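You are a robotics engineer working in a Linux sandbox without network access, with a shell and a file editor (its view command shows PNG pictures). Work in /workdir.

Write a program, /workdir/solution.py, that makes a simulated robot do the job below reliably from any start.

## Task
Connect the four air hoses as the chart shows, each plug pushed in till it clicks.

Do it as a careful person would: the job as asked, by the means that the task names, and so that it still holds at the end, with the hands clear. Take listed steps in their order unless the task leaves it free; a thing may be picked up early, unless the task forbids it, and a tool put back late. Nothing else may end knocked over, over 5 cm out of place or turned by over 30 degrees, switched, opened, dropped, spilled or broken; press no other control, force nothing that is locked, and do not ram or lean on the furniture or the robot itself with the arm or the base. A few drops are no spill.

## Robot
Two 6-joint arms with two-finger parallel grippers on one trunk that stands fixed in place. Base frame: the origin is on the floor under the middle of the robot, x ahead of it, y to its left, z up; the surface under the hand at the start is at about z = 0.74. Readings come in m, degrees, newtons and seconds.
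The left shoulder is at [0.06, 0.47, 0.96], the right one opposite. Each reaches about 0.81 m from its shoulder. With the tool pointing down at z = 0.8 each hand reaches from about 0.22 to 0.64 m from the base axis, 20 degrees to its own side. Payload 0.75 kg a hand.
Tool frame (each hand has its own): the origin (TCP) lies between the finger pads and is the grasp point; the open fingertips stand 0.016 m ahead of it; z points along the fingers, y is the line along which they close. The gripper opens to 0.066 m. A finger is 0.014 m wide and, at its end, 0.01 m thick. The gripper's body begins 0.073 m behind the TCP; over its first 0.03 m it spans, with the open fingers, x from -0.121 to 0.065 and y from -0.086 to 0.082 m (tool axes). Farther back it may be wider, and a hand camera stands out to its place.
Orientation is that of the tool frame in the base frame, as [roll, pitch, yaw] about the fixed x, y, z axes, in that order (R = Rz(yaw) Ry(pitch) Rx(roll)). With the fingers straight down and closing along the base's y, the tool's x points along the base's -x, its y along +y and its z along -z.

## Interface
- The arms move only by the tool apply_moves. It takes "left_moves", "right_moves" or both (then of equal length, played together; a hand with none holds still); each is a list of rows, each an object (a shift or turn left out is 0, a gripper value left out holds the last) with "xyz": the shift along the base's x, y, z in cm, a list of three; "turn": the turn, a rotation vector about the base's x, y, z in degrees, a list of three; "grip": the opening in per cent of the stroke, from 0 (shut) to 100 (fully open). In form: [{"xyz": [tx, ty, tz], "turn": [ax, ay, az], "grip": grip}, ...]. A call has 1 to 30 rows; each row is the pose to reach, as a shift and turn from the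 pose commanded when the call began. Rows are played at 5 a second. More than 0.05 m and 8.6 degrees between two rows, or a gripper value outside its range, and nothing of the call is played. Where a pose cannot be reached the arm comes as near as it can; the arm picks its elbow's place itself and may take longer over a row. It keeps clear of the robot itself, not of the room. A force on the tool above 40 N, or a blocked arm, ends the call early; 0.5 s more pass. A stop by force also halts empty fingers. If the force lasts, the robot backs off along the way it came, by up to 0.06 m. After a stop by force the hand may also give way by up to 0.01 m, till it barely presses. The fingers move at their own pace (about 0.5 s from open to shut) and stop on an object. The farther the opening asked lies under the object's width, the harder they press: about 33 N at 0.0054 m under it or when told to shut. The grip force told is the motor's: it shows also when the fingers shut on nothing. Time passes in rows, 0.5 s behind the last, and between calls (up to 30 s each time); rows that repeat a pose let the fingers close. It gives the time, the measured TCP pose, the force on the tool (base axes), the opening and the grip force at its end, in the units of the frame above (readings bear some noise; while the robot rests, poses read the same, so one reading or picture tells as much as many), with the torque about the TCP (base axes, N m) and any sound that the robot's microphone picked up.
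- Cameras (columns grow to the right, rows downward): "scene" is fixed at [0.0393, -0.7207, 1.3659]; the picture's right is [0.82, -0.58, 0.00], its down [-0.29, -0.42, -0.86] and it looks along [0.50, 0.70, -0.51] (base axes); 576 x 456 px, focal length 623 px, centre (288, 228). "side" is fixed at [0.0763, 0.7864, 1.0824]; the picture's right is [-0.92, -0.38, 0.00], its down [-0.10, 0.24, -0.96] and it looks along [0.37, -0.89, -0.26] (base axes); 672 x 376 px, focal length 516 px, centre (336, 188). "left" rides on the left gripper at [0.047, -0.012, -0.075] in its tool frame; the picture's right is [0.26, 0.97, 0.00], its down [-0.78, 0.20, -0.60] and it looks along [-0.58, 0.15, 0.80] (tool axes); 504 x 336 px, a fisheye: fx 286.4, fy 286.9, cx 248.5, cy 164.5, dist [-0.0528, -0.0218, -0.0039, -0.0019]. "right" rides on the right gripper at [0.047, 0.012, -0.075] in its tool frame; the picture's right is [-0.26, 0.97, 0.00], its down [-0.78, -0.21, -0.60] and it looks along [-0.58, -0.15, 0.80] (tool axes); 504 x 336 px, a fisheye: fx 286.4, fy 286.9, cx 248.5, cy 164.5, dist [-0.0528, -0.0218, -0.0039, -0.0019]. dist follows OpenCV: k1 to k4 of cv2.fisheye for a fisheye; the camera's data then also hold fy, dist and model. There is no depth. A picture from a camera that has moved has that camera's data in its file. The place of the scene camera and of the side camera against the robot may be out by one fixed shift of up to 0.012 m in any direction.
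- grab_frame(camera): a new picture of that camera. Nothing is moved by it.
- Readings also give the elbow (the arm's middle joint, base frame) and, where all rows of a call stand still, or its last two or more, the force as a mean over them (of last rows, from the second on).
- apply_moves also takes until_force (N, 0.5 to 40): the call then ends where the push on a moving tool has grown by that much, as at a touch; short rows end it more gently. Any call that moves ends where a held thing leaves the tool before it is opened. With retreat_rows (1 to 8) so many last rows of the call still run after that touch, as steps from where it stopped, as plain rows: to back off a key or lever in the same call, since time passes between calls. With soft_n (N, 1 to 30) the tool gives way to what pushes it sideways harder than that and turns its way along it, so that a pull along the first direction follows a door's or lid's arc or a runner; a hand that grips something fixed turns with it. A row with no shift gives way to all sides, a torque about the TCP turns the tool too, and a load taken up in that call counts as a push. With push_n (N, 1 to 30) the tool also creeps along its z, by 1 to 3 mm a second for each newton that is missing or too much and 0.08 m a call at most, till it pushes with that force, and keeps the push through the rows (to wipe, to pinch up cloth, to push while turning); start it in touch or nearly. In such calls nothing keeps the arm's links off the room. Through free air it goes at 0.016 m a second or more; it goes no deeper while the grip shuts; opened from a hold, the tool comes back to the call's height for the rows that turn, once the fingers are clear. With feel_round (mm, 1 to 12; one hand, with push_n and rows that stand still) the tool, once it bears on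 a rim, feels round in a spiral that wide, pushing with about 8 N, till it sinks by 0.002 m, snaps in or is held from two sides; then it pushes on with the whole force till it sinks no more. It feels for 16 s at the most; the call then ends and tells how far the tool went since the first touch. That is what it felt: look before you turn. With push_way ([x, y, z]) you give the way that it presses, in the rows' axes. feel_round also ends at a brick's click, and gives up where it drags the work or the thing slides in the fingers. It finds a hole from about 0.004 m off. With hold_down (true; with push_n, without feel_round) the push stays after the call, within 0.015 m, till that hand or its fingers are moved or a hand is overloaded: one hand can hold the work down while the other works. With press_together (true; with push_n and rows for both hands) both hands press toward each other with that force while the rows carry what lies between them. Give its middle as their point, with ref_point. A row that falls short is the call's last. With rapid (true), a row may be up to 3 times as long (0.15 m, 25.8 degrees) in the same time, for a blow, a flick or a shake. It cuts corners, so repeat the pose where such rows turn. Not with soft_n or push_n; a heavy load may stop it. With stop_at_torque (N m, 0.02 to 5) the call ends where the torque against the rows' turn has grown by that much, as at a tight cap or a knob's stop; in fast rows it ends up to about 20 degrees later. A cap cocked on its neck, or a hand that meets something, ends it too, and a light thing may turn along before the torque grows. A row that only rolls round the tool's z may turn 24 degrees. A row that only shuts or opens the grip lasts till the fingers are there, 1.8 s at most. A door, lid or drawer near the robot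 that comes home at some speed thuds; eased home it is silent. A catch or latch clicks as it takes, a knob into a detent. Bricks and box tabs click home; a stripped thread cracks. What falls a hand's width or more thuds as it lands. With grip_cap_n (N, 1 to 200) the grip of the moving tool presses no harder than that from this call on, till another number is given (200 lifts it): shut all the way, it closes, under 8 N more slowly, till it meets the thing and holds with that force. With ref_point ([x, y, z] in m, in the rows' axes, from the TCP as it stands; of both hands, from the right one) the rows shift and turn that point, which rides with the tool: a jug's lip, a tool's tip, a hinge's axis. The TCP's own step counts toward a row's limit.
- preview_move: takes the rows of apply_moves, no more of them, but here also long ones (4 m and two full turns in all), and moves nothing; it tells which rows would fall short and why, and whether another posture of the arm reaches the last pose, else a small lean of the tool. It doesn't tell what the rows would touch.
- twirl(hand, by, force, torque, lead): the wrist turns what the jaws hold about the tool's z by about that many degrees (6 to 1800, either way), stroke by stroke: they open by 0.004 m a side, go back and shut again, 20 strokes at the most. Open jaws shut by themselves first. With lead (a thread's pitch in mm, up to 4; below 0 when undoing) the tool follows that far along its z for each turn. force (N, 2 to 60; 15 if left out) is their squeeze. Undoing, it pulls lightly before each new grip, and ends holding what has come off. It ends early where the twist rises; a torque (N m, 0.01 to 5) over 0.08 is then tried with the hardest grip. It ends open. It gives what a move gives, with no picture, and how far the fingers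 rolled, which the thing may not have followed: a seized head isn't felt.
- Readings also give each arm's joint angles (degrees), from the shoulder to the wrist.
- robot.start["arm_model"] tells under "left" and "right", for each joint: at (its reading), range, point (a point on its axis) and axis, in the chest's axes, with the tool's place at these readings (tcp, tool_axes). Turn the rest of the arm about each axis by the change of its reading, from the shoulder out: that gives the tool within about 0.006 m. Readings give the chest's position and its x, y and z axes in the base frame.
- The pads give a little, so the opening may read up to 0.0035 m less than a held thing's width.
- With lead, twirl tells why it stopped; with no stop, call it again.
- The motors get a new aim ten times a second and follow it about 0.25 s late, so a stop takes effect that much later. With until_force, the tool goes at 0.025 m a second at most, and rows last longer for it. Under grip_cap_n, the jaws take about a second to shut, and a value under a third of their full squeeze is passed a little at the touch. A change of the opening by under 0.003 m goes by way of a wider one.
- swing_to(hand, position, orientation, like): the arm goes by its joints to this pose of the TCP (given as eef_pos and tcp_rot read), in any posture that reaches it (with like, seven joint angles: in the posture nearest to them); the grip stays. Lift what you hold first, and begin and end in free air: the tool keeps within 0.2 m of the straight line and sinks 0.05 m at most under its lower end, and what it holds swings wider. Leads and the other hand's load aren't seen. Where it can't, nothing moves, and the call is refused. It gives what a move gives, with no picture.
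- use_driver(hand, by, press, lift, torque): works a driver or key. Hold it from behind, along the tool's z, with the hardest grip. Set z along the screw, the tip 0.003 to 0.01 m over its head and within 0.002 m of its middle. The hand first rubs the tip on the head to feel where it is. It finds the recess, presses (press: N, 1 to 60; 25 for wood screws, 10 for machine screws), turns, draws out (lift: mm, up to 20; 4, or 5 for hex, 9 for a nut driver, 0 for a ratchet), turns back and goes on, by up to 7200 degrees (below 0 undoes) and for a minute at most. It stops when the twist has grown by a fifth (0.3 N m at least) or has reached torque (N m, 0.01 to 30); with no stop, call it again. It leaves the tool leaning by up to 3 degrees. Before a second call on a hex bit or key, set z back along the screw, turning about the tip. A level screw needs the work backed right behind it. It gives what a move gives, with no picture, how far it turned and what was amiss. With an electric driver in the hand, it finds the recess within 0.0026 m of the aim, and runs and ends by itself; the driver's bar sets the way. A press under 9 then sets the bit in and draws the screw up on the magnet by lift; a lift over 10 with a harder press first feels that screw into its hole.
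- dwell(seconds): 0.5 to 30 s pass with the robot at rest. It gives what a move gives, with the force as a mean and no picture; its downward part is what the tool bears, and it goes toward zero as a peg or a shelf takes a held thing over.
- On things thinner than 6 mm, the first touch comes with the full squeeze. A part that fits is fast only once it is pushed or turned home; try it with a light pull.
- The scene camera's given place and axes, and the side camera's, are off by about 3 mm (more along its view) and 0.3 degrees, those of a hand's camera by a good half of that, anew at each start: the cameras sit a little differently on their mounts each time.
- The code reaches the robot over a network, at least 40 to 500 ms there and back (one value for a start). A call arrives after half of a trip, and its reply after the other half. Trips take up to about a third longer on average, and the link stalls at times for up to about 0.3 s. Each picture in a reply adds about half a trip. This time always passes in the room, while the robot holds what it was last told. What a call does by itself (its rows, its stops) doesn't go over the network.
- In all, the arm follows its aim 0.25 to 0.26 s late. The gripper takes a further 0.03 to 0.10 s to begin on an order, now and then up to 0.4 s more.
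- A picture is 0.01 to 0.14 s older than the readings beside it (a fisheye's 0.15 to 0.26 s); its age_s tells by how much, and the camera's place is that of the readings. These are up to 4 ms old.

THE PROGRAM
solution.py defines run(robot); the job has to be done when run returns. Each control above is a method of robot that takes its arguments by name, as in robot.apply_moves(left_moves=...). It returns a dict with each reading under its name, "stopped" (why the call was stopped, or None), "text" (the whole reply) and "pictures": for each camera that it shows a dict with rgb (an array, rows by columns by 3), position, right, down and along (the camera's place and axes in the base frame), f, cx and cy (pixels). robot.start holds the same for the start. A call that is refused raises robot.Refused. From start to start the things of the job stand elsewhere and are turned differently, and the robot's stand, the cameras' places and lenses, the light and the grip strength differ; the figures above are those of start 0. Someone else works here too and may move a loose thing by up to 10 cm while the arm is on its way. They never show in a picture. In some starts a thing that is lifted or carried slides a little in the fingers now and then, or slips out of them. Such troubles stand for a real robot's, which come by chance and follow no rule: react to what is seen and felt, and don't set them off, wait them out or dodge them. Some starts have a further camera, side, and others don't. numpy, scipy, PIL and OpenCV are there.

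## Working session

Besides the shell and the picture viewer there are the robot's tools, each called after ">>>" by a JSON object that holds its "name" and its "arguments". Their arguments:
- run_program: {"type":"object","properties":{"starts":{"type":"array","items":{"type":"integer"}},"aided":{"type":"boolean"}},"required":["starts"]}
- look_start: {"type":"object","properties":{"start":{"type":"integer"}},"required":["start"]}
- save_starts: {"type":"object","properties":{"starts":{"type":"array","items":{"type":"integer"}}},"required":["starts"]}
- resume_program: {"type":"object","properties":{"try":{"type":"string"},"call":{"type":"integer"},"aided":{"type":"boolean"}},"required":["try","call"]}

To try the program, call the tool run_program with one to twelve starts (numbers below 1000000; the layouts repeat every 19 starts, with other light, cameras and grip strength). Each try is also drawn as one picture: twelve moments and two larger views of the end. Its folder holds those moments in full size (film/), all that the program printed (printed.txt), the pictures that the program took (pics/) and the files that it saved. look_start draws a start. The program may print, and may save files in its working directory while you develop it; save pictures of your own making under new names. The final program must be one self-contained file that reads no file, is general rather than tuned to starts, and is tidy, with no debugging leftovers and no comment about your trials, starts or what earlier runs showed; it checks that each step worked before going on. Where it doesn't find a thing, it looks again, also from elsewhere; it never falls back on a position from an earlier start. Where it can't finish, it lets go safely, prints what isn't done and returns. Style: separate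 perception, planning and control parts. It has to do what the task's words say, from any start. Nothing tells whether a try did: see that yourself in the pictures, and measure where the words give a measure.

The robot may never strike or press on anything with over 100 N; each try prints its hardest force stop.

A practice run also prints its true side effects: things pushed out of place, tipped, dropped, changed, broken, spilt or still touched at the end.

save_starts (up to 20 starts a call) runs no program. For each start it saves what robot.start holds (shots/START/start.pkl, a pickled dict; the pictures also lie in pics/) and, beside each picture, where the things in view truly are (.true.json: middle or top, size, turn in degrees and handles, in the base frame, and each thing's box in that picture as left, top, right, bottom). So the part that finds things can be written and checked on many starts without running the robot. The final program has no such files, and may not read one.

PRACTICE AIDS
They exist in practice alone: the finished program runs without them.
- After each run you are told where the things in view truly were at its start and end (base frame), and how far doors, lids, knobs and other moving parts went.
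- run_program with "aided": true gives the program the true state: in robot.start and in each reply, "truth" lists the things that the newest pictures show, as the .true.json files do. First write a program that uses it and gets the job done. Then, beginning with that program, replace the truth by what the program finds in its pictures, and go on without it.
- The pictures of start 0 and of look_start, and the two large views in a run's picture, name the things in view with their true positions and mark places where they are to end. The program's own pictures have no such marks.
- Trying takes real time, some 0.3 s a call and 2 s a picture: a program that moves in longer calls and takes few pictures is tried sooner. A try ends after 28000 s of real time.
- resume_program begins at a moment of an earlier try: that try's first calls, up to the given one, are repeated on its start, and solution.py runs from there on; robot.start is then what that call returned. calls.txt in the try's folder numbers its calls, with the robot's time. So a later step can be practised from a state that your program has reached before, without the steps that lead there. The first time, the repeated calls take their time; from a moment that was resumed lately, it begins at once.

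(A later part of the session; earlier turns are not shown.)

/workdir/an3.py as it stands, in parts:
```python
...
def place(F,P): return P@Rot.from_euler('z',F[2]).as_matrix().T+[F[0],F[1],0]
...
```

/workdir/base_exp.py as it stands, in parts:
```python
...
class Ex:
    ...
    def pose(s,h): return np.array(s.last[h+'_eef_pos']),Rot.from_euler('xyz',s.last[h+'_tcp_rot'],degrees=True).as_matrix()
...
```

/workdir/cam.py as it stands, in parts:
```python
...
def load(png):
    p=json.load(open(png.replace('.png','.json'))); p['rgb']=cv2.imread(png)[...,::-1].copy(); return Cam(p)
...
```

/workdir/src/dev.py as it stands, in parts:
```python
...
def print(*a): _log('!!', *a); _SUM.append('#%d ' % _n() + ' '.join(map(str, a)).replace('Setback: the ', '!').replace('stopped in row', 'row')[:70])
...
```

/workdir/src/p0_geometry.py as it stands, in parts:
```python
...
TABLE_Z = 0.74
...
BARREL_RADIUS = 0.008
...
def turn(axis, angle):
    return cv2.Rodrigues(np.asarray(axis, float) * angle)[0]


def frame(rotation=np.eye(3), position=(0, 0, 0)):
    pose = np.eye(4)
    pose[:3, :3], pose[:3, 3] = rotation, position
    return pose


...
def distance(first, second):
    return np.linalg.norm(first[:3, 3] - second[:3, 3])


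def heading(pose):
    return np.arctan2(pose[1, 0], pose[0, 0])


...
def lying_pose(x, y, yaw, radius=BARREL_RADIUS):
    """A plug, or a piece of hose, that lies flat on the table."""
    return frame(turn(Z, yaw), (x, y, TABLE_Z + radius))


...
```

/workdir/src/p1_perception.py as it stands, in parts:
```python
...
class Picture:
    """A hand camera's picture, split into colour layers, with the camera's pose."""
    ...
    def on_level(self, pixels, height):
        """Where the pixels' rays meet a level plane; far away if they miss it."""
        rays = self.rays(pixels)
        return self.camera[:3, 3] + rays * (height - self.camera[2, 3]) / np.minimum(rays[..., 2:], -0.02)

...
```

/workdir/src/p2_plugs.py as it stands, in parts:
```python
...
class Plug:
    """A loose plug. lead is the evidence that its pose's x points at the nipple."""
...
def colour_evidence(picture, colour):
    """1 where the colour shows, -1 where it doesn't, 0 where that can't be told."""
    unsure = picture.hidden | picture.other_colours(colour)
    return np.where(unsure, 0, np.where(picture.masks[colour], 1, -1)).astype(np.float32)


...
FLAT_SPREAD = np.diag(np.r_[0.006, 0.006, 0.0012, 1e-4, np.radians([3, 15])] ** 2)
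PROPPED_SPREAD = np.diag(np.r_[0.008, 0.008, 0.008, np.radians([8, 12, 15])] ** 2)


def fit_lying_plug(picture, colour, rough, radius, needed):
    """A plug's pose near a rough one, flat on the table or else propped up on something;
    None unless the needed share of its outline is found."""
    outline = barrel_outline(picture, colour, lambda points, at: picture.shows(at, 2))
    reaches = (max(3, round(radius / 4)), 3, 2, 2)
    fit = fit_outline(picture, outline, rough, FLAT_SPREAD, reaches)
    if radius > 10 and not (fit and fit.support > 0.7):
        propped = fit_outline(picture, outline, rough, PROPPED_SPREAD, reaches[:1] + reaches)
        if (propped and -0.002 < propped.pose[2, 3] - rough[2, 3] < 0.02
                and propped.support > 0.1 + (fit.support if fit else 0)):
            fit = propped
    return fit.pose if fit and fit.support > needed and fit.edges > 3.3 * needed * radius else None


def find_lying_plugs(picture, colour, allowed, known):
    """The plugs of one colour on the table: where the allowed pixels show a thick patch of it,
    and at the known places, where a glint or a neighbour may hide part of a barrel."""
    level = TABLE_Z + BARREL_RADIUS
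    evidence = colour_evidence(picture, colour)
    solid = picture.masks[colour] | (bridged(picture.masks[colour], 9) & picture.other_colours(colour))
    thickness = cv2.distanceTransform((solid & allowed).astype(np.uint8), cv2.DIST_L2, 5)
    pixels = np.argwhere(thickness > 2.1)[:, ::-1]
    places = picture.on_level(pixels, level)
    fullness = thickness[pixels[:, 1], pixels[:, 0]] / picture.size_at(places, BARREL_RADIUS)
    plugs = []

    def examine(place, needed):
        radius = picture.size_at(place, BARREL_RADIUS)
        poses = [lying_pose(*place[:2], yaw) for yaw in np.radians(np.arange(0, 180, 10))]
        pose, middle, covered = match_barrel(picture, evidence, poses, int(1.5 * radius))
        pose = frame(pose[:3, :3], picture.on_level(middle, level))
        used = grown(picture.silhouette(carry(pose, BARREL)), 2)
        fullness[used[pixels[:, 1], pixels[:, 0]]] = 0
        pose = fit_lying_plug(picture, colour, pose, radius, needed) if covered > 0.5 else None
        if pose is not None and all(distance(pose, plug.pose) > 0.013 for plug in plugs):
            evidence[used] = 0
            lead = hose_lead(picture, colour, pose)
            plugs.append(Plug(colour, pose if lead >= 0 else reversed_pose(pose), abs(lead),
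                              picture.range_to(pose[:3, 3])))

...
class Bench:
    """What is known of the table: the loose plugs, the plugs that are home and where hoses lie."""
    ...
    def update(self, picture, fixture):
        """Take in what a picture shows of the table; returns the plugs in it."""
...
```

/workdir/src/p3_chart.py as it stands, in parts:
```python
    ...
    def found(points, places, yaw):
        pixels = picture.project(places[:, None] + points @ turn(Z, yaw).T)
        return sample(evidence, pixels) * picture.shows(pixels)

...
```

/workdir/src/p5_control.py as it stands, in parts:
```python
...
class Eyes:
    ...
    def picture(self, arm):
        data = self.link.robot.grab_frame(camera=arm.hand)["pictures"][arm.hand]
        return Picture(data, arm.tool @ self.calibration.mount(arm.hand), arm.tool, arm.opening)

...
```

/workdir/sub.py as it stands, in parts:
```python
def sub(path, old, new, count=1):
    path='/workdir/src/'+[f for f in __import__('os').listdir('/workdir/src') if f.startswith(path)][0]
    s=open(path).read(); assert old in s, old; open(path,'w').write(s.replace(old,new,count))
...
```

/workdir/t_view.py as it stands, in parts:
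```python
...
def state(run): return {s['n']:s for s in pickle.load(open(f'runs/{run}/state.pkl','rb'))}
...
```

```bash
cd /workdir && cat src/dev.py; cat t_rec.py; cat sub.py; cat t_plug.py | head -60
```

```text
# ---- development wrapper (not part of the final program) ----
import pickle, time, traceback, builtins
np.set_printoptions(precision=2, suppress=True, linewidth=200)
_CAP = 1200
LOG = []; _OUT = []; _SUM = []; _STATE = []
def _n(): return len(LOG) - 1
def _log(*a): _OUT.append(' '.join(map(str, a)))
def print(*a): _log('!!', *a); _SUM.append('#%d ' % _n() + ' '.join(map(str, a)).replace('Setback: the ', '!').replace('stopped in row', 'row')[:70])
class _Rec:
    def __init__(s, r): s._r = r; s.start = r.start; s.Refused = r.Refused; LOG.append(('start', {}, r.start))
    def __getattr__(s, k):
        f = getattr(s._r, k)
        def g(**a):
            if LOG[-1][2].get('time_s', 0) > _CAP and k == 'apply_moves': raise SystemError('time cap')
            try: r = f(**a)
            except s.Refused as e: _log('REFUSED', k, e); raise
            LOG.append((k, a, r))
            for l in r['text'].splitlines():
                if l.startswith('heard'): _log('      #%d' % _n(), l)
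            return r
        return g
def _pose(T):
    return '(%.4f %.4f %.4f) yaw %.1f pitch %.1f' % (*T[:3, 3], np.degrees(heading(T)), np.degrees(np.arcsin(T[2, 0])))
def _wrap(cls, name, after=None, before=None):
    f = getattr(cls, name); static = isinstance(cls.__dict__[name], staticmethod)
    def g(*a, **k):
        if before: before(*a, **k)
        t = time.process_time(); r = f(*a, **k)
        _CPU[name] = _CPU.get(name, 0) + time.process_time() - t
        if after: after(r, *a, **k)
        return r
    setattr(cls, name, staticmethod(g) if static else g)
_CPU = {}
def _follow(r, s, path, *a, **k):
    g = s.calibration.tool(s.hand, path[-1])
    _log('      #%d %s t=%.0f' % (_n(), s.hand[0], s.link.readings['time_s']), s.tool[:3, 3] * 1000, 'miss', (s.tool - g)[:3, 3] * 1000, 'bias', np.degrees(s.bias), 'F', s.force, 'w', s.opening)
_wrap(Arm, 'follow', _follow)
_wrap(Arm, 'press', lambda r, s, *st: _log('      #%d press %.0f' % (_n(), np.linalg.norm(st[-1][1])), 'miss', (s.tool - st[-1][0])[:3, 3] * 1000, np.degrees(twist_between(st[-1][0], s.tool)[3:]), 'lack', np.degrees(s.aim - s.joints), 'F', s.force, 'w', s.opening))
_wrap(Arm, 'grip', lambda r, s, o, *q: _log('      #%d grip' % _n(), o, q, s.link.readings[s.hand + '_grasp_force'], s.opening, 'F', s.force, _pose(s.tool)))
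def _loc(r, s, arm, *a, **k):
    c = s.calibration
    _log('    #%d locate' % _n(), arm.hand, None if r is None else twist_between(c.fixture, r) * ([1000] * 3 + [57.3] * 3), _pose(c.fixture), np.degrees(c.offsets(arm.hand)))
_wrap(Eyes, 'locate', _loc)
def _plugs(r): return '; '.join('%s%s %.3f %.3f %.3f %.0f l%.1f' % (p.colour[0], '' if p.port is None else p.port, *p.pose[:3, 3], np.degrees(heading(p.pose)), p.lead) for p in r)
_wrap(Eyes, 'look', lambda r, s, arm, **k: _log('    #%d plugs' % _n(), _plugs(r), ('chart', s.chart.pose[:2, 3], len(s.chart.labels)) if k else ''))
def _pic(r, s, arm): _STATE.append(dict(n=_n(), hand=arm.hand, camera=r.camera, tool=r.tool, opening=arm.opening, fixture=s.calibration.fixture, home=dict(s.bench.home), hold=arm.hold and arm.hold.pose, values=s.calibration.values, loose=[(p.colour, p.pose, p.port) for p in s.bench.loose]))
_wrap(Eyes, 'picture', _pic)
_wrap(Eyes, 'look_at_held', lambda r, s, arm, **k: (k and arm.hold.snared and _SUM.append('SNARED')) or _log('    #%d held' % _n(), arm.hold.pose[:3, 3] * 1000, 'lean %.1f yaw %.1f' % (np.degrees(np.arctan2(arm.hold.pose[2, 0], -arm.hold.pose[0, 0])), np.degrees(arm.hold.pose[1, 0])), 'firm', arm.hold.firm, 'snared', arm.hold.snared, 'w', arm.opening))
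_wrap(Eyes, 'look_at_ports', lambda r, s, arm, c: _log('    #%d PORTS' % _n(), {p: d and round(d * 1000, 1) for p, d in r.items()}))
def _g(g): return '%s %s %.3f %s cost %.1f direct %d' % (g.hand, g.grip.part.name, g.grip.opening, g.angles, g.cost, g.direct)
def _step(r, s, *w):
    _log('STEP #%d' % _n(), r and (r.plug.colour, r.plug.port, _pose(r.plug.pose), _g(r.grasp))); _log('   known', _plugs(s.bench.loose), 'stale', [p.port for p in s.bench.loose if p not in s.bench.fresh])
    if r: _SUM.append('%s%d%s%s' % (r.plug.colour[0], r.plug.port, r.grasp.hand[0].upper(), {SIDES: '', ENDS: '-ends', HOSE: '-hose'}[r.grasp.grip.part]))
_wrap(Planner, 'next_step', _step); _wrap(Planner, 'tug', _step, lambda s, *a: print('TUG', a))
_wrap(Planner, 'best_spot'); _wrap(Planner, 'best_grasp'); _wrap(Job, 'survey'); _wrap(Planner, 'route')
_wrap(Hands, '_regard', lambda r, s, arm, st, b: _log('  REGARD', _g(st.grasp), _pose(st.plug.pose), 'grip', _pose(st.grasp.grip.pose)))
_wrap(Hands, '_lay_down', None, lambda s, arm, spot: (_log('  LAY', _pose(spot), 'doubtful', arm.hold.doubtful), _SUM.append('back' if arm.hold.doubtful else 'lay')))
_wrap(Hands, '_sight', lambda r, s, arm, a: _log('  SIGHT', r and (r.tip(arm.tool) * 1000, round(np.degrees(r.roll)))))
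_wrap(Hands, '_enter', lambda r, s, arm, a, n: (_log('  ENTER', a.entered(arm.tool), a.tip(arm.tool) * 1000, 'nudge', n * 1000), a.entered(arm.tool) or _SUM.append('miss')))
_wrap(Hands, '_latch', lambda r, s, arm, a: (_log('  PUSH', r, a.tip(arm.tool) * 1000), _SUM.append('ok' if a.port in s.clicked else 'NOCLICK')))
_wrap(Hands, 'press_seated', None, lambda s, p: (_log('press_seated', p.port, _pose(p.pose)), _SUM.append('press%d' % p.port)))
_wrap(Job, 'read_chart', lambda r, s: (_log('CHART #%d' % _n(), r, '\n', np.hstack([s.chart._likeness(sp, ports) for sp, ports, _ in s.chart.COLUMNS])), _SUM.append('chart#%d' % _n() + ('' if r == {'yellow': (2, 6), 'green': (3, 7), 'blue': (4, 0), 'red': (5, 1)} else ' WRONG'))))
_wrap(Job, 'inspect', None, lambda s, c: (_log('INSPECT #%d' % _n()), _SUM.append('inspect')))
_wrap(Job, '_take_best')
_PRESS_ALL = False
if _PRESS_ALL:
    _cp = Job.check_ports
    def _check(s, arm, colours, slack):
        if slack < 0.002:
            for p in colours: s.hands.clicked.discard(p) if p % 2 and p not in s.pressed_again else None
            slack = -0.01 if not all(p in s.pressed_again for p in colours) else slack
        return _cp(s, arm, colours, slack)
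    Job.check_ports = _check
_run = run
def run(robot):
    try: _run(_Rec(robot))
    except Exception: print(traceback.format_exc()[-300:]); _log(traceback.format_exc())
    finally:
        _log('cpu', {k: round(v) for k, v in _CPU.items()})
        open('log.txt', 'w').write('\n'.join(_OUT) + '\n'); builtins.print(' '.join(_SUM)[-700:], 't=%.0f' % max(r.get('time_s', 0) for _, _, r in LOG))
        pickle.dump(_STATE, open('state.pkl', 'wb'))
        pickle.dump([(k, a, dict(r, pictures={c: {n: v for n, v in p.items() if n != 'rgb'} for c, p in r['pictures'].items()})) for k, a, r in LOG], open('log.pkl', 'wb'))
_wrap(Arm, 'retrace', lambda r, s: (_log('  RETRACE #%d' % _n(), s.tool[:3, 3] * 1000, s.force), _SUM.append('retrace')))
import pickle,sys,os
exec(''.join(open('src/'+f).read() for f in sorted(os.listdir('src')) if f[0]=='p'))
np.set_printoptions(precision=2,suppress=True,linewidth=200)
class R: pass
def read_pose(s,h): return frame(Rotation.from_euler('xyz',s[h+'_tcp_rot'],degrees=True).as_matrix(),s[h+'_eef_pos'])
def chains(s):
    chest=frame(nearest_rotation(np.array(s['chest axes']).T),s['chest position']); return {h:Chain(s['arm_model'][h],chest) for h in HANDS}
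def moves(run):
    L=pickle.load(open(f'runs/{run}/log.pkl','rb')); ch=chains(L[0][2]); C={h:read_pose(L[0][2],h) for h in HANDS}; out=[]; last=L[0][2]
    for n,(k,a,r) in enumerate(L):
        if k=='swing_to': C[a['hand']]=frame(Rotation.from_euler('xyz',a['orientation'],degrees=True).as_matrix(),a['position'])
        if k=='apply_moves':
            for h in HANDS:
                if h+'_moves' in a:
                    P=[frame(turn(np.radians(w.get('turn',[0,0,0])),1.0)@C[h][:3,:3],C[h][:3,3]+np.array(w.get('xyz',[0,0,0]))/100) for w in a[h+'_moves']]
                    aims=np.array([ch[h].solve(p) for p in [C[h]]+P]); C[h]=read_pose(r,h) if r['stopped'] else P[-1]
                    out.append(dict(n=n,h=h,aims=aims,q0=ch[h].solve(read_pose(last,h)),q=ch[h].solve(read_pose(r,h)),qr=np.radians(r[h+'_joint angles'])[Chain.JOINTS],F=np.array(r.get(h+'_mean force') or r[h+'_wrist_force']),T=np.array(r[h+'_torque']),ch=ch[h],stopped=r['stopped']))
        if 'left_eef_pos' in r: last=r
    return out
if __name__=='__main__':
    for m in moves(sys.argv[1]):
        if int(sys.argv[2])<=m['n']<=int(sys.argv[3]):
            print(m['n'],m['h'][0],'q',np.degrees(m['q']),'q-qr',np.degrees(m['q']-m['qr']),'dq',np.degrees(m['q']-m['q0']),'lack',np.degrees(m['aims'][-1]-m['q']),m['F'])
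def sub(path, old, new, count=1):
    path='/workdir/src/'+[f for f in __import__('os').listdir('/workdir/src') if f.startswith(path)][0]
    s=open(path).read(); assert old in s, old; open(path,'w').write(s.replace(old,new,count))
def between(path, start, end, new):
    path='/workdir/src/'+[f for f in __import__('os').listdir('/workdir/src') if f.startswith(path)][0]
    s=open(path).read(); a=s.index(start); b=s.index(end,a) if end else len(s); open(path,'w').write(s[:a]+new+s[b:])
from t_cal import *
exec(open('src/p2_plugs.py').read())
from cam import truth
def draw(im,pic,pose,col=(255,255,255)):
    u=pic.project(carry(pose,BARREL)); cv2.polylines(im,[cv2.convexHull((u*16).astype(np.int32))],True,col,1,cv2.LINE_AA,4)
    a,b=pic.project(carry(pose,[[0,0,0],[0.028,0,0]])); cv2.line(im,tuple((a*16).astype(int)),tuple((b*16).astype(int)),(255,0,255),1,cv2.LINE_AA,4)
if __name__=='__main__':
  for run in sys.argv[1:]:
    s,V=views(run); cal=setup(s); ims=[]; n=int(run.split('start')[1])
    for h,p,r in V: look(cal,h,p,r,False)
    T=[t for t in truth(n) if 'plug' in t['name']]; E=[]
    for h,p,r in V:
        q=cal.chains[h].solve(read_pose(r,h)); Tt=cal.tool(h,q); pic=Picture(p,Tt@cal.mount(h),Tt,r[h+'_width'])
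        uv=np.dstack(np.meshgrid(np.arange(504),np.arange(336))); P=pic.on_level(uv,0.748); allowed=(P[...,0]<cal.fixture[0,3])&(pic.range_to(P)<0.55)
        im=p['rgb'][...,::-1].copy(); t0=time.time()
        for c in COLOURS:
            for pl in find_lying_plugs(pic,c,allowed):
                draw(im,pic,pl.pose); cen=carry(pl.pose,[0.003,0,0])
                t=min((t for t in T if t['name'].startswith(c)),key=lambda t:np.linalg.norm(t['centre']-cen))
                yaw=(t['yaw']+90)%180-90+(90 if c in('yellow','green') else -90)
                e=np.r_[(cen-t['centre'])*1000,(np.degrees(heading(pl.pose))-yaw+180)%360-180,np.degrees(np.arcsin(pl.pose[2,0])),pl.lead,pl.seen_from]; E.append(e)
                if np.abs(e[:3]).max()>4 or abs(e[3])>8: print(len(ims),h,c,e)
        ims.append(im)
    E=np.array(E); print(run,len(E),'median',np.median(E,0),'mad',np.median(np.abs(E-np.median(E,0)),0),time.time()-t0)
    m=E[:,6]<0.2; print('near',m.sum(),E[m].mean(0),E[m].std(0))
    mont(ims[:20],4,'v/a.png',0.85)
```

```bash
cd /workdir && grep -n "def lying_pose" -A6 src/p*.py && grep -n "def on_level" -A8 src/p*.py && grep -n "def fit_outline" -A42 src/p1_perception.py && cat src/p4_planning.py
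```

```text
src/p0_geometry.py:134:def lying_pose(x, y, yaw, radius=BARREL_RADIUS):
src/p0_geometry.py-135-    """A plug, or a piece of hose, that lies flat on the table."""
src/p0_geometry.py-136-    return frame(turn(Z, yaw), (x, y, TABLE_Z + radius))
src/p0_geometry.py-137-
src/p0_geometry.py-138-
src/p0_geometry.py-139-def flattened(pose, radius=BARREL_RADIUS):
src/p0_geometry.py-140-    return lying_pose(*pose[:2, 3], heading(pose), radius)
src/p1_perception.py:87:    def on_level(self, pixels, height):
src/p1_perception.py-88-        """Where the pixels' rays meet a level plane; far away if they miss it."""
src/p1_perception.py-89-        rays = self.rays(pixels)
src/p1_perception.py-90-        return self.camera[:3, 3] + rays * (height - self.camera[2, 3]) / np.minimum(rays[..., 2:], -0.02)
src/p1_perception.py-91-
src/p1_perception.py-92-    def range_to(self, points):
src/p1_perception.py-93-        return np.linalg.norm(np.asarray(points) - self.camera[:3, 3], axis=-1)
src/p1_perception.py-94-
src/p1_perception.py-95-    def size_at(self, points, length):
141:def fit_outline(picture, outline, expected, spread, reaches, start=None, faintest=0.035):
142-    """The pose at which a model's outline meets the picture's edges.
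143-
144-    outline(pose) gives points in the model's frame, their outward normals in the picture and
145-    the layers that they show in. spread is the covariance of the twist from the expected pose.
146-    A seventh unknown takes up the swelling of outlines by blur.
147-    """
148-    prior = np.zeros((7, 7))
149-    prior[:6, :6], prior[6, 6] = np.linalg.inv(spread), 1 / 0.25 ** 2
150-    state = np.r_[np.zeros(6) if start is None else twist_between(expected, start), 0.0]
151-    for reach in reaches:
152-        points, normals, layers = outline(twisted(expected, state))
153-        pixels = picture.project(carry(twisted(expected, state), points))
154-        offsets, steepness = np.zeros((2, len(points)))
155-        for name in set(layers):
156-            rows = layers == name
157-            offsets[rows], steepness[rows] = find_edges(picture.layers[name], pixels[rows],
158-                                                        normals[rows], reach)
159-        found = steepness > faintest
160-        if found.sum() < 8:
161-            return None
162-        points, normals = points[found], normals[found]
163-        targets = pixels[found] + offsets[found, None] * normals
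164-
165-        def misses(guess):
166-            seen = picture.project(carry(twisted(expected, guess), points))
167-            return ((seen - targets) * normals).sum(axis=1) + guess[6]
168-
169-        slopes = np.array([misses(state + 1e-5 * step) - misses(state) for step in np.eye(7)]).T / 1e-5
170-        for _ in range(4):
171-            miss = misses(state)
172-            weights = 1 / (1 + (miss / (0.25 * reach)) ** 2) / max(0.6, 0.3 * reach) ** 2
173-            data = (slopes.T * weights) @ slopes
174-            state = state - np.linalg.solve(data + prior, slopes.T @ (weights * miss) + prior @ state)
175-    edges = int((np.abs(misses(state)) < 1).sum())
176-    information = data[:6, :6] - np.outer(data[6, :6], data[6, :6]) / (data[6, 6] + prior[6, 6])
177-    return Fit(twisted(expected, state), information, edges, edges / len(found))
178-
179-
180-# --- the fixture ----------------------------------------------------------------------
181-
182-def face_edges():
183-    """Points on the edges of the ports and plates: place, outward direction, layer and port."""
# ======================================================================================
# Planning
# ======================================================================================

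STAND_OFF = 0.018
CARRY_Z = TABLE_Z + 0.08
HOVER = 0.065
PLATFORM = np.array([[(-0.5, -0.7, 0.0), (0.185, 0.7, 0.845)]])
CHART_ZONE = np.array([[(0.085, -0.6, -0.04), (0.4, 0.6, 0.3)]])


def box_edges(low, high, spacing=0.009):
    """Points along the twelve edges of a box."""
    axes = [np.linspace(a, b, int((b - a) / spacing) + 2) for a, b in zip(low, high)]
    points = np.array(list(itertools.product(*axes)))
    return points[((points == low) | (points == high)).sum(axis=1) >= 2]


HAND_POINTS = np.vstack([box_edges(low, high) for low, high in HAND_BOXES])


@functools.lru_cache(maxsize=32)
def finger_points(opening):
    sections = [finger_sections(opening, side) for side in (-1, 1)]
    return np.vstack([np.linspace(a, b, 5).reshape(-1, 3) for finger in sections
                      for a, b in zip(finger, finger[1:])])


def gap_to_boxes(points, boxes):
    """The least distance between the points and the boxes; below zero if a point is inside."""
    outside = np.maximum(boxes[:, 0] - points[:, None], points[:, None] - boxes[:, 1])
    return np.sqrt((np.maximum(outside, 0) ** 2).sum(axis=2).min()) or outside.max(axis=2).min()


def backed(tool, length):
    """The tool drawn back along its fingers."""
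    return moved(tool, -length * tool[:3, 2])


def patch(x_range, y_range):
    """Points that cover a rectangle in a plug's level plane."""
    xs, ys = np.meshgrid(np.arange(*x_range, 0.002), np.arange(*y_range, 0.002))
    return np.c_[xs.ravel(), ys.ravel(), np.zeros(xs.size)]


SPOT_CORE = patch((-0.024, 0.026), (-0.022, 0.023))
SPOT_SURROUND = patch((-0.06, 0.036), (-0.034, 0.035))[::3]


@dataclass(frozen=True)
class Part:
    """What the fingers close on: how far ahead of the TCP its middle comes to lie, between which
    widths the opening then reads, the rolls and skews (degrees) that the hand may have, and how
    hard it squeezes. A hose is held so lightly that it slides in the fingers if it gets taut."""
    name: str
    depth: float
    widths: tuple
    slants: tuple
    squeeze: float = FULL_SQUEEZE


SIDES = Part("barrel", 0.009, (0.0135, 0.018),
             (*itertools.product((0, 7, -7, 14, -14), (0, 15, -15, 180, 165, -165)), (21, 0), (-21, 0)))
ENDS = Part("barrel's ends", 0.0195, (0.025, 0.031),
            (*itertools.product((0,), (90, 78, 102, -90, -78, -102)),))
HOSE = Part("hose", 0.009, (0.001, 0.006),
            (*itertools.product((0, 7, -7), (0, 20, -20, 180, 160, -160)),), squeeze=6)


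@dataclass
class Grip:
    """A part that lies on the table, the opening with which the fingers come down round it, and
    how high their tips stay above the table."""
    part: Part
    pose: np.ndarray
    opening: float
    rise: float = 0.001
    cost: float = 0.0

    def tool(self, lean, roll=0, skew=0):
        axes = tool_axes(heading(self.pose) + np.radians(skew), *np.radians([lean, roll]))
        tool = frame(axes, self.pose[:3, 3] - self.part.depth * axes[:, 2])
        lowest = carry(tool, finger_points(0))[:, 2].min()
        return backed(tool, max(0, TABLE_Z + self.rise - lowest) / -axes[2, 2])

    def finger_room(self, side):
        """Points on the table where the finger on this side comes down and closes."""
        room = patch((-0.013, 0.012), (self.part.widths[1] / 2 + 0.0015, self.opening / 2 + 0.005))
        return carry(self.pose, room * (1, side, 1))


def barrel_grip(pose, opening=0.031, **options):
    return Grip(SIDES, ahead_of(pose, -0.002), opening, **options)


@functools.lru_cache
def usual_hold(lean=28):
    """A plug's pose in the tool's frame after a square grasp."""
    pose = lying_pose(0, 0, 0)
    return squared(inverse(barrel_grip(pose).tool(lean)) @ pose)


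@dataclass
class Grasp:
    """A grip with the hand's lean, roll and skew; direct if the hand can go on to the plug's port."""
    hand: str
    grip: Grip
    angles: tuple
    direct: bool
    cost: float = 0.0

    def tool(self):
        return self.grip.tool(*self.angles)

    def hold(self, plug):
        return Hold(self.hand, self.tool, self.grip.part, plug)

    def likeness(self, other):
        """From 0 to 1: how much two grasps have in common."""
        if self.grip.part is not other.grip.part:
            return 0
        alike = (self.grip.opening == other.grip.opening, self.angles == other.angles)
        return 0.4 + (self.hand == other.hand) * np.dot((0.2, 0.4), alike)


@dataclass
class Step:
    plug: Plug
    grasp: Grasp


class Hold:
    """A plug in the hand, taken with the tool at the pose tool. Its poses in the tool's frame are
    resting, as it lay, and pose, as last seen. It is firm if it can be pushed into a port, snared
    if a hose is between the fingers with it, and doubtful if it may be caught on something else."""

    def __init__(self, hand, tool, part, plug):
        self.hand, self.tool, self.part, self.plug = hand, tool, part, plug
        self.resting = self.pose = (squared if part is SIDES else np.copy)(inverse(tool) @ plug.pose)
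        self.firm = self.snared = self.doubtful = False


@dataclass
class Approach:
    """A held plug's way into a port, with the hand rolled about the port's axis."""
    fixture: np.ndarray
    port: int
    held: np.ndarray
    roll: float

    def tool(self, depth, aside=(0, 0)):
        plug = port_pose(self.fixture, self.port, depth, self.roll)
        return moved(plug, self.fixture[:3, 1:3] @ aside) @ inverse(self.held)

    def tip(self, tool):
        """Where the plug's tip is, from the middle of the port's mouth."""
        return carry(inverse(self.fixture) @ tool @ self.held, PLUG_TIP * X) - PORT_Y[self.port] * Y

    def entered(self, tool):
        return self.tip(tool)[0] > 0.0045


class Planner:
    LEANS = (28, 35, 22, 16, 8, 0)
    HAND_OVER_COST = 4
    # How far a way rises over its ends, and how far it draws back from the fixture meanwhile.
    DETOURS = ((0, 0), (0.03, 0), (0, 0.04), (0.03, 0.04), (0.06, 0), (0.06, 0.05), (0.1, 0), (0.15, 0),
               (0.15, 0.06))

    def __init__(self, calibration, bench):
        self.calibration, self.bench = calibration, bench
        self.failures, self.laid_down, self.handed_over = [], [], None
        self.first_headings = {}

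    def note(self, step, failed, laid_down):
        """Remember how a step went."""
        self.failures += [step] * failed
        self.laid_down += [step.plug.port] * laid_down
        self.handed_over = step.plug.port if laid_down and not failed else None

    # --- reach and clearance ---

    def reaches(self, hand, tool, tight=False):
        """Whether the arm has this pose inside its range, neither stretched nor at a straight wrist."""
        joints = self.calibration.joints(hand, tool)
        limits = self.calibration.chains[hand].limits + np.radians([2.5, -2.5])
        _, _, elbow, forearm, bend, _ = np.degrees(joints)
        return (np.all((joints > limits[:, 0]) & (joints < limits[:, 1])) and abs(forearm) < 125
                and elbow > (28 if tight else 36) and bend > (10 if tight else 14))

    def clearance(self, tool, opening, ignored=None):
        """How far the hand stays from the fixture, the chart, the robot's platform and the plugs."""
        fingers, body = carry(tool, finger_points(opening)), carry(tool, HAND_POINTS)
        points = np.vstack([fingers, body])
        local = carry(inverse(self.calibration.fixture), points)
        boxes = [FIXTURE_BOXES, CHART_ZONE] + [
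            [[(-0.04, PORT_Y[port] - 0.008, -0.008), (0, PORT_Y[port] + 0.008, 0.008)]]
            for port in self.bench.home]
        gaps = [gap_to_boxes(local, np.vstack(boxes)), gap_to_boxes(points, PLATFORM),
                body[:, 2].min() - TABLE_Z - 0.018]
        for plug in self.bench.loose:
            if plug is not ignored and distance(plug.pose, tool) < 0.09:
                gaps.append(0.002 + gap_to_boxes(carry(inverse(plug.pose), fingers), np.array(
                    [[(PLUG_TAIL, -0.008, -0.008), (PLUG_TIP - 0.004, 0.008, 0.008)]])))
        return min(gaps)

    def highest(self, hand, tool, most):
        """The pose raised as far as the hand reaches, up to this much."""
        poses = [moved(tool, rise * Z) for rise in np.linspace(most, 0, 6)]
        return next((pose for pose in poses if self.reaches(hand, pose, tight=True)), tool)

    def keeps_hose_free(self, hold, goal):
        """Whether the wrist gets to the goal the way round that doesn't wind the hose about the fingers."""
        slack = turn(Z, self.first_headings.get(hold.plug.colour, 0) / 3) @ X

        def winding(tool):
            joints = self.calibration.joints(hold.hand, tool)
            axes = self.calibration.chains[hold.hand].posture(joints)[1]
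            return axes[:, 2] @ joints - angle_about(Z, slack, (tool @ hold.resting)[:3, 0])

        return abs(winding(goal) - winding(hold.tool)) < np.pi

    def route(self, hand, start, goal, opening, load=None, height=0.0):
        """Joint readings to pass between two tool poses, at this height or as low as is clear.

        Near its ends a way may be as narrow as they are. None if no way is clear.
        """
        def room(tool):
            return min(self.clearance(tool, opening), self._load_clearance(tool, load) + 0.008)

        def is_clear(tool):
            needed = min(0.012, *(gap - 0.002 + 0.05 * distance(tool, end) for end, gap in ends))
            return tool[2, 3] > floor and room(tool) > needed

        ends = [(start, room(start)), (goal, room(goal))]
        floor = min(start[2, 3], goal[2, 3], TABLE_Z + 0.08) - 0.012
        for rise, back in self.DETOURS if ends[1][1] > 0 else ():
            level = max(start[2, 3], goal[2, 3], height) + rise if rise or back else height
            over = [moved(end, (-back, 0, max(0, level - end[2, 3]))) for end, _ in ends] * bool(level)
            path = [self.calibration.joints(hand, pose) for pose in (start, *over, goal)]
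            if all(is_clear(self.calibration.tool(hand, joints)) for first, second in zip(path, path[1:])
                   for joints in np.linspace(first, second, 12)):
                return path[1:]
        return None

    def _load_clearance(self, tool, load):
        if load is None:
            return np.inf
        points = carry(inverse(self.calibration.fixture) @ tool @ load, PLUG_POINTS)
        return gap_to_boxes(points, FIXTURE_BOXES)

    # --- insertions ---

    def approach(self, hand, port, held, tight=False, first_roll=0.0):
        """The least rolled way in which this hand can put the held plug into the port, or None."""
        for roll in [first_roll, *np.radians([0, 8, -8, 16, -16, 24, -24] + [30, -30] * tight)]:
            approach = Approach(self.calibration.fixture, port, held, roll)
            home, outside = approach.tool(NIPPLE_LENGTH), approach.tool(-STAND_OFF)
            poses = (approach.tool(NIPPLE_LENGTH + 0.004), outside, moved(outside, 0.04 * Z))
            if (all(self.reaches(hand, pose, tight) for pose in poses)
                    and min(self.clearance(backed(home, back), 0.026) for back in (0, 0.02))
                    > (0.001 if tight else 0.003)):
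                return approach
        return None

    def approach_with(self, hold, tight=False):
        """The way into its port for a plug as it is held, or None."""
        approach = self.approach(hold.hand, hold.plug.port, hold.pose, tight)
        return approach if approach and self.keeps_hose_free(hold, approach.tool(0)) else None

    def strongest_approach(self, port):
        """The hand that reaches a seated plug with its elbow bent the most, and its approach."""
        def elbow(choice):
            hand, approach = choice
            return self.calibration.joints(hand, approach.tool(0))[2] if approach else -np.inf

        return max(((hand, self.approach(hand, port, usual_hold(), True)) for hand in HANDS), key=elbow)

    # --- grasps ---

    def _grips(self, plug):
        """A plug can be taken across its barrel or, where there is no room, along it or by its hose."""
        grips, pieces = [], self.bench.hose_behind(plug)
        if plug in self.bench.loose:
            covered = plug in self.bench.covered or self._under_seated_hose(plug)
            grips = [barrel_grip(plug.pose, cost=10 * covered),
                     barrel_grip(plug.pose, 0.024, cost=0.6 + 10 * covered),
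                     Grip(ENDS, plug.pose, 0.037, cost=2 + 3 * covered)]
            pieces += [flattened(ahead_of(plug.pose, -0.045), HOSE_RADIUS)] * bool(plug.lead > 0.5)
        grips += [Grip(HOSE, piece, 0.02, -0.001, 2 + 45 * distance(piece, plug.pose)) for piece in pieces]
        for grip in grips:
            grip.cost += self._crowding(grip)
        return grips

    def _under_seated_hose(self, plug):
        """Whether the plug lies right before a port, under the hose that comes out of it."""
        ahead, aside, _ = carry(inverse(self.calibration.fixture), plug.pose[:3, 3])
        return ahead > -0.07 and any(abs(aside - PORT_Y[port]) < 0.015 for port in self.bench.home)

    def _crowding(self, grip):
        """A cost for hoses that lie where the fingers go; the highest for one that runs across."""
        sides = [self.bench.clutter(grip.finger_room(side)) for side in (-1, 1)]
        if grip.part is ENDS:
            return 0.5 * self._crowding(barrel_grip(grip.pose)) * (min(sides) > 0.05)
        return min(8, 35 * sum(sides)) + 6 * (min(sides) > 0.05)

    def _grasps(self, hand, plug):
        """All grasps of a plug with their costs, whether there is room for them or not."""
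        failures = [step.grasp for step in self.failures if step.plug.port == plug.port]
        hand_over = self.HAND_OVER_COST + 2 * self.laid_down.count(plug.port)
        grips = self._grips(plug)
        for lean in self.LEANS:
            approach = self.approach(hand, plug.port, usual_hold(lean))
            for grip in grips:
                for roll, skew in grip.part.slants:
                    direct = bool(approach) and grip.part is SIDES and skew == 0 and abs(roll) < 15
                    askew = abs((skew + 45) % 90 - 45)
                    cost = (grip.cost + abs(lean - 28) / 20 + (abs(roll) / 9) ** 1.5 + askew / 7
                            + 3 * (abs(skew) > 135) + (3 * abs(approach.roll) if direct else hand_over))
                    grasp = Grasp(hand, grip, (lean, roll, skew), direct, cost)
                    grasp.cost += 2.7 * sum(map(grasp.likeness, failures))
                    yield grasp

    def best_grasp(self, hand, plug, like=None):
        """The easiest grasp or None; one like an earlier one is kept unless another is clearly better."""
        def kept(grasp):
            return (like is not None and grasp.likeness(like) > 0.7
                    and distance(grasp.grip.pose, like.grip.pose) < 0.02)

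        for grasp in sorted(self._grasps(hand, plug), key=lambda grasp: grasp.cost - 1.5 * kept(grasp)):
            poses = [backed(grasp.tool, back) for back in (0, HOVER, 0.03)]
            if (all(self.reaches(hand, pose, kept(grasp)) for pose in poses[:2])
                    and all(self.clearance(pose, grasp.grip.opening, plug) > 0.0035 - 0.002 * kept(grasp)
                            for pose in poses)
                    and (not grasp.direct or self.approach_with(grasp.hold(plug), tight=True))):
                return grasp
        return None

    # --- handing over by way of the table ---

    def best_spot(self, hold, shunned=()):
        """Where to lay the held plug down, for a hand to take it squarely and put it into its port."""
        best, best_cost = None, np.inf
        for cost, *place in self._spots(hold):
            if cost >= best_cost:
                break
            spot = lying_pose(*place)
            tool = spot @ inverse(hold.resting)
            if (all(distance(spot, other) > 0.045 for other in shunned)
                    and self.reaches(hold.hand, tool) and self.reaches(hold.hand, moved(tool, 0.07 * Z))
                    and self.clearance(tool, hold.part.widths[1] + 0.012, hold.plug) > 0.012
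                    and self.keeps_hose_free(hold, tool)):
                cost += self._cost_to_go_on(spot, hold.plug)
                if cost < best_cost:
                    best, best_cost = spot, cost
        return best

    def _cost_to_go_on(self, spot, plug):
        """Nothing if a hand can take the plug from this spot to its port, more if it only can take it."""
        able = [hand for hand in HANDS if spot is not None and self._takes_easily(hand, spot, plug)]
        if any(self.approach_with(Hold(hand, spot @ inverse(usual_hold()), SIDES, replace(plug, pose=spot)))
               for hand in able):
            return 0
        return self.HAND_OVER_COST * (1 if able else 3)

    def _spots(self, hold):
        """Free places with their costs, the cheapest first. A loose hold makes a long way costly, and so
        does a twin that could be swung over the table's edge. A plug that is led by its hose keeps well
        off that edge. A snared plug goes just far enough for the hose to spring off it."""
        plug = hold.plug
        others = [other for other in self.bench.loose if other is not plug]
        awaited = {other.port for other in others} - {None}
        colours = [colour for colour in COLOURS if colour != plug.colour]
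        target = port_pose(self.calibration.fixture, plug.port)
        twin_at_risk = any(other.colour == plug.colour and other.pose[0, 3] < self._edge() + 0.11
                           for other in others)
        spots = []
        nearest = self._edge() + (0.15 if hold.part is HOSE else 0.08)
        for x, y in itertools.product(np.arange(nearest, target[0, 3] - 0.015, 0.015),
                                      np.arange(-0.36, 0.37, 0.015)):
            yaw, strain = self._at_rest(plug, lying_pose(x, y, 0)[:3, 3])
            spot = lying_pose(x, y, yaw)
            way = distance(spot, plug.pose)
            if (strain > 10 or any(self._in_the_way(other, plug, spot) for other in others)
                    or hold.snared and not 0.03 < way < 0.07):
                continue
            hose = carry(spot, np.outer(np.linspace(-0.14, 0, 12), X))
            cost = ((6 if hold.firm else 16) * way + 300 * twin_at_risk * max(0, way - 0.11)
                    + 5 * distance(spot, target) + strain
                    + 0.2 * sum(self._overhang(port, spot) for port in awaited)
                    + 80 * self.bench.clutter(carry(spot, SPOT_CORE), colours)
                    + 20 * self.bench.clutter(carry(spot, SPOT_SURROUND), colours)
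                    + sum(1.5 for other in others if other.colour != plug.colour
                          and np.linalg.norm(hose - other.pose[:3, 3], axis=1).min() < 0.035))
            spots.append((cost, x, y, yaw))
        return sorted(spots)

    def _edge(self):
        return self.calibration.fixture[0, 3] - TABLE_DEPTH

    def _at_rest(self, plug, place):
        """The heading that its hose gives a plug laid down here, and a cost for bending or stretching it."""
        fixture = self.calibration.fixture
        for port, colour in self.bench.home.items():
            if colour == plug.colour:
                chord = place - carry(port_pose(fixture, port), (-0.035, 0, 0))
                length, way = np.linalg.norm(chord[:2]), np.sign(PORT_Y[plug.port] - PORT_Y[port])
                bend = np.radians(np.interp(length, (0.14, 0.22), (90, 60)))
                strain = 60 * max(0, 0.19 - length, length - (HOSE_LENGTH - 0.12))
                return (np.arctan2(chord[1], chord[0]) - way * bend,
                        strain if way * chord[1] > 0 else np.inf)
        ahead, aside, _ = carry(inverse(plug.pose), place)
        return heading(plug.pose) + np.arctan2(aside, 0.2 + ahead), 15 * max(0, -ahead)

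    @staticmethod
    def _in_the_way(other, plug, spot):
        """Whether another plug lies by the spot or, on the same hose, may be dragged there."""
        ahead, aside, _ = carry(inverse(other.pose), spot[:3, 3])
        dragged = other.pose[:3, 0] @ (spot - plug.pose)[:3, 3] * (other.colour == plug.colour)
        nearest = np.clip(ahead, min(0, dragged), max(0, dragged))
        return np.hypot(ahead, aside) < 0.05 or np.hypot(ahead - nearest, aside) < 0.035

    def _takes_easily(self, hand, spot, plug):
        """Whether the usual grasp is open to this hand even if the plug comes to lie a little off."""
        offsets = ((0.012, 0, 0), (0, -0.012 * SIDE[hand], 0), (0, 0, 0.25), (0, 0, -0.25))
        tools = [lying_pose(*(np.r_[spot[:2, 3], heading(spot)] + offset)) @ inverse(usual_hold())
                 for offset in offsets]
        return all(self.reaches(hand, tool) and self.reaches(hand, backed(tool, HOVER))
                   and self.clearance(tool, 0.031, plug) > 0.005 for tool in tools)

    # --- the order of work ---

    def assign_ports(self, wiring):
        """Give each loose plug a port; the two ends of a hose keep their sides, so that it doesn't curl."""
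        for colour, ports in wiring.items():
            plugs = [plug for plug in self.bench.loose if plug.colour == colour]
            free = sorted(set(ports) - set(self.bench.home) - {plug.port for plug in plugs})
            plugs = [plug for plug in plugs if plug.port is None]
            ahead = sum(plug.pose[:3, 0] for plug in plugs) + 0.01 * X
            for plug, port in zip(sorted(plugs, key=lambda plug: plug.pose[:3, 3] @ np.cross(ahead, Z)), free):
                plug.port = port
                self.first_headings.setdefault(colour, angle_about(Z, X, ahead))

    def next_step(self, wiring):
        """The plug to take next with its grasp, or None."""
        def least_rank(plug):
            return self._patience(plug) - 10 * (plug.port == self.handed_over)

        self.assign_ports(wiring)
        best, best_rank = None, np.inf
        for plug in sorted(self.bench.loose, key=least_rank):
            if least_rank(plug) >= best_rank:
                break
            for grasp in filter(None, (self.best_grasp(hand, plug) for hand in HANDS)):
                rank = (0.05 * grasp.cost + 6 * (grasp.grip.part is HOSE)
                        + (least_rank(plug) if grasp.direct else self._patience(plug)))
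                if rank < best_rank and not grasp.direct:
                    rank += 1.5 * self._cost_to_go_on(self.best_spot(grasp.hold(plug)), plug)
                if rank < best_rank:
                    best, best_rank = Step(plug, grasp), rank
        return best

    def tug(self, colour, port):
        """For a plug that is out of sight or reach: a step that draws the far end of its hose
        toward the middle of the table, or None."""
        fixture = self.calibration.fixture
        root = next((port_pose(fixture, home) for home in self.bench.home if self.bench.home[home] == colour),
                    moved(fixture, -0.12 * X))
        for piece in sorted(self.bench.hose_pieces(colour), key=lambda piece: -distance(piece, root))[:10]:
            piece = piece if piece[:3, 0] @ (piece - root)[:3, 3] > 0 else reversed_pose(piece)
            plug = Plug(colour, flattened(ahead_of(piece, 0.07)), 0.0, np.inf, port)
            for grasp in filter(None, (self.best_grasp(hand, plug) for hand in HANDS)):
                if self.best_spot(grasp.hold(plug)) is not None:
                    return Step(plug, grasp)
        return None

    def _patience(self, plug):
        """How well a plug can wait. Near the fixture a hose will soon cover it. Near the table's edge
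        one may push it off, and if its twin is missing, that may hang there and pull at it. From under
        a seated hose it has to be drawn before more hoses cross it. It should wait for a loose hose on
        it to go, and for plugs before its port."""
        others = [other for other in self.bench.loose if other.colour != plug.colour]
        room = np.vstack([barrel_grip(plug.pose, 0.028).finger_room(side) for side in (-1, 1)])
        covered = self.bench.clutter(room, {other.colour for other in others})
        tries = [step.plug.port for step in self.failures] + self.laid_down
        alone = len(others) + 1 == len(self.bench.loose)
        at_risk = alone and (self.bench.wanted(plug.colour) == 2 or plug.pose[0, 3] < self._edge() + 0.085)
        return (25 * (self.calibration.fixture[0, 3] - plug.pose[0, 3]) + 4 * (plug.port in VALVE_PORTS)
                + min(4, 30 * covered) + sum(self._overhang(plug.port, other.pose) for other in others)
                + 1.5 * tries.count(plug.port) - 6 * at_risk - 9 * self._under_seated_hose(plug))

    def _overhang(self, port, pose):
        """From 0 to 10: how much a plug in this port, and its hose, hang over a plug that lies here."""
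        gap = np.linalg.norm((port_pose(self.calibration.fixture, port) - pose)[:2, 3])
        return np.interp(gap, (0.07, 0.105), (10, 0))
```

```bash
cd /workdir && ls runs | sed 's/_start.*//' | sort | uniq -c | tr '\n' ' '; ls runs | grep -E "^02[1-6]" | tr '\n' ' '; nproc; grep -c "isn't where it was" runs/02[1-6]*/log.txt 2>/dev/null | grep -v ":0"
```

```text
      1 002       3 003       1 004       1 005       1 006       1 007       1 008       2 009       3 010       6 011       1 012      12 013       3 014       8 015       2 016      12 017      12 018      12 019      10 020       1 021       2 022      10 023       2 024      10 025      10 026 021_start100 022_start101 022_start105 023_start100 023_start107 023_start115 023_start116 023_start119 023_start122 023_start126 023_start127 023_start138 023_start97 024_start105 024_start109 025_start200 025_start201 025_start202 025_start203 025_start204 025_start205 025_start206 025_start207 025_start208 025_start209 026_start100 026_start108 026_start127 026_start134 026_start138 026_start208 026_start39 026_start58 026_start77 026_start96 2
runs/023_start126/log.txt:1
runs/026_start96/log.txt:7
```

```bash
cd /workdir && cp -r src src_bak_026 && python3 - <<'E'
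from sub import *
sub('p2','''    """A plug's pose near a rough one, flat on the table or else propped up on something;
    None unless the needed share of its outline is found."""''','''    """A plug's pose near a rough one, level with that or else propped up on something;
    None unless the needed share of its outline is found."""''')
sub('p2','''        if (propped and -0.002 < propped.pose[2, 3] - rough[2, 3] < 0.02
''','''        if (propped and -0.002 < propped.pose[2, 3] - TABLE_Z - BARREL_RADIUS < HIGHEST_PROP
''')
sub('p2','''PROPPED_SPREAD = np.diag(np.r_[0.008, 0.008, 0.008, np.radians([8, 12, 15])] ** 2)
''','''PROPPED_SPREAD = np.diag(np.r_[0.008, 0.008, 0.008, np.radians([8, 12, 15])] ** 2)
HIGHEST_PROP = 0.03
''')
sub('p2','''    level = TABLE_Z + BARREL_RADIUS
    evidence = colour_evidence(picture, colour)
    solid''','''    evidence = colour_evidence(picture, colour)
    solid''')
sub('p2','places = picture.on_level(pixels, level)','places = picture.on_level(pixels, TABLE_Z + BARREL_RADIUS)')
sub('p2','''poses = [lying_pose(*place[:2], yaw) for yaw in np.radians(np.arange(0, 180, 10))]''','''poses = [frame(turn(Z, yaw), place) for yaw in np.radians(np.arange(0, 180, 10))]''')
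sub('p2','picture.on_level(middle, level))','picture.on_level(middle, place[2]))')
E
cat > t_prop.py <<'E'
import sys,pickle,json,os,importlib,numpy as np,cv2
def mod(d):
    import types; m=types.ModuleType(d); sys.modules[d]=m
    exec(''.join(open(f'{d}/'+f).read() for f in sorted(os.listdir(d)) if f[0]=='p'),m.__dict__); return m
A,B=mod('src_bak_026'),mod('src')
def frames(run):
    S={s['n']:s for s in pickle.load(open(f'runs/{run}/state.pkl','rb'))}
    fs=sorted((f for f in os.listdir(f'runs/{run}/pics') if f.endswith('png') and not f.startswith('000')),key=lambda f:int(f.split('_')[0]))
    for i,n in enumerate(sorted(S)):
        s=S[n]
        if s['hold'] is None and s['loose']:
            f=f"runs/{run}/pics/"+fs[len(fs)-len(S)+i][:-4]; d=json.load(open(f+'.json')); d['rgb']=cv2.imread(f+'.png')[...,::-1].copy(); yield n,d,s
def find(M,d,s):
    b=M.Bench(); b.home=dict(s['home']); b.loose=[M.Plug(c,p.copy(),1.5,0.3,port) for c,p,port in s['loose']]
    return [(p.colour[0],p.pose) for p in b.update(M.Picture(d,s['camera'],s['tool'],s['opening']),s['fixture'])]
def txt(r): return '; '.join('%s %.3f %.3f %.3f %.0f'%(c,*p[:3,3],np.degrees(A.heading(p))) for c,p in r)
for run in sys.argv[1:]:
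    k=0
    for n,d,s in frames(run):
        a,b=find(A,d,s),find(B,d,s); k+=1
        same=lambda x,Y: any(x[0]==y[0] and A.distance(x[1],y[1])<0.0015 for y in Y)
        oa=[x for x in a if not same(x,b)]; ob=[x for x in b if not same(x,a)]
        if oa or ob: print(run,n,'old:',txt(oa),'| new:',txt(ob),flush=True)
    print(run,k,'frames',flush=True)
E
time python3 t_prop.py 026_start96
```

```text
026_start96 277 old:  | new: g 0.408 0.058 0.769 56
026_start96 286 old:  | new: g 0.407 0.058 0.769 54
026_start96 293 old: g 0.421 0.076 0.748 45 | new: g 0.408 0.060 0.769 54
026_start96 302 old: g 0.409 0.061 0.766 54 | new: g 0.408 0.059 0.768 55
026_start96 304 old:  | new: g 0.407 0.058 0.768 55
026_start96 309 old:  | new: g 0.409 0.061 0.766 53
026_start96 317 old:  | new: g 0.408 0.060 0.768 54
026_start96 326 old:  | new: g 0.408 0.058 0.769 55
026_start96 345 old: g 0.405 0.054 0.763 58 | new: g 0.405 0.053 0.764 59
026_start96 92 frames
real	1m8.337s
user	1m5.443s
sys	0m4.199s
```

```bash
cd /workdir && export OMP_NUM_THREADS=1 OPENBLAS_NUM_THREADS=1 && (python3 t_prop.py 026_start100 026_start108 026_start127 026_start134 026_start138 026_start208 026_start39 026_start58 026_start77 > o1.txt 2>&1 &) ; python3 t_prop.py 023_start100 023_start107 023_start115 023_start116 023_start119 023_start122 023_start126 023_start127 023_start138 > o2.txt 2>&1; cat o1.txt o2.txt
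```

```text
026_start100 66 frames
026_start108 97 old: g 0.390 -0.242 0.749 84 | new: g 0.389 -0.241 0.747 85
026_start108 61 frames
026_start127 85 old:  | new: g 0.387 -0.238 0.744 84
026_start127 54 frames
026_start134 63 frames
026_start138 66 frames
026_start208 53 frames
026_start39 64 frames
026_start58 79 frames
023_start100 67 frames
023_start107 58 frames
023_start115 262 old:  | new: b 0.337 0.184 0.749 -68
023_start115 75 frames
023_start116 54 frames
023_start119 57 frames
023_start122 60 frames
023_start126 66 old: g 0.454 -0.179 0.749 66 | new: g 0.454 -0.180 0.750 65
023_start126 194 old:  | new: r 0.415 0.103 0.747 -112
023_start126 73 frames
023_start127 276 old:  | new: r 0.468 0.112 0.748 100
023_start127 74 frames
023_start138 56 frames
```

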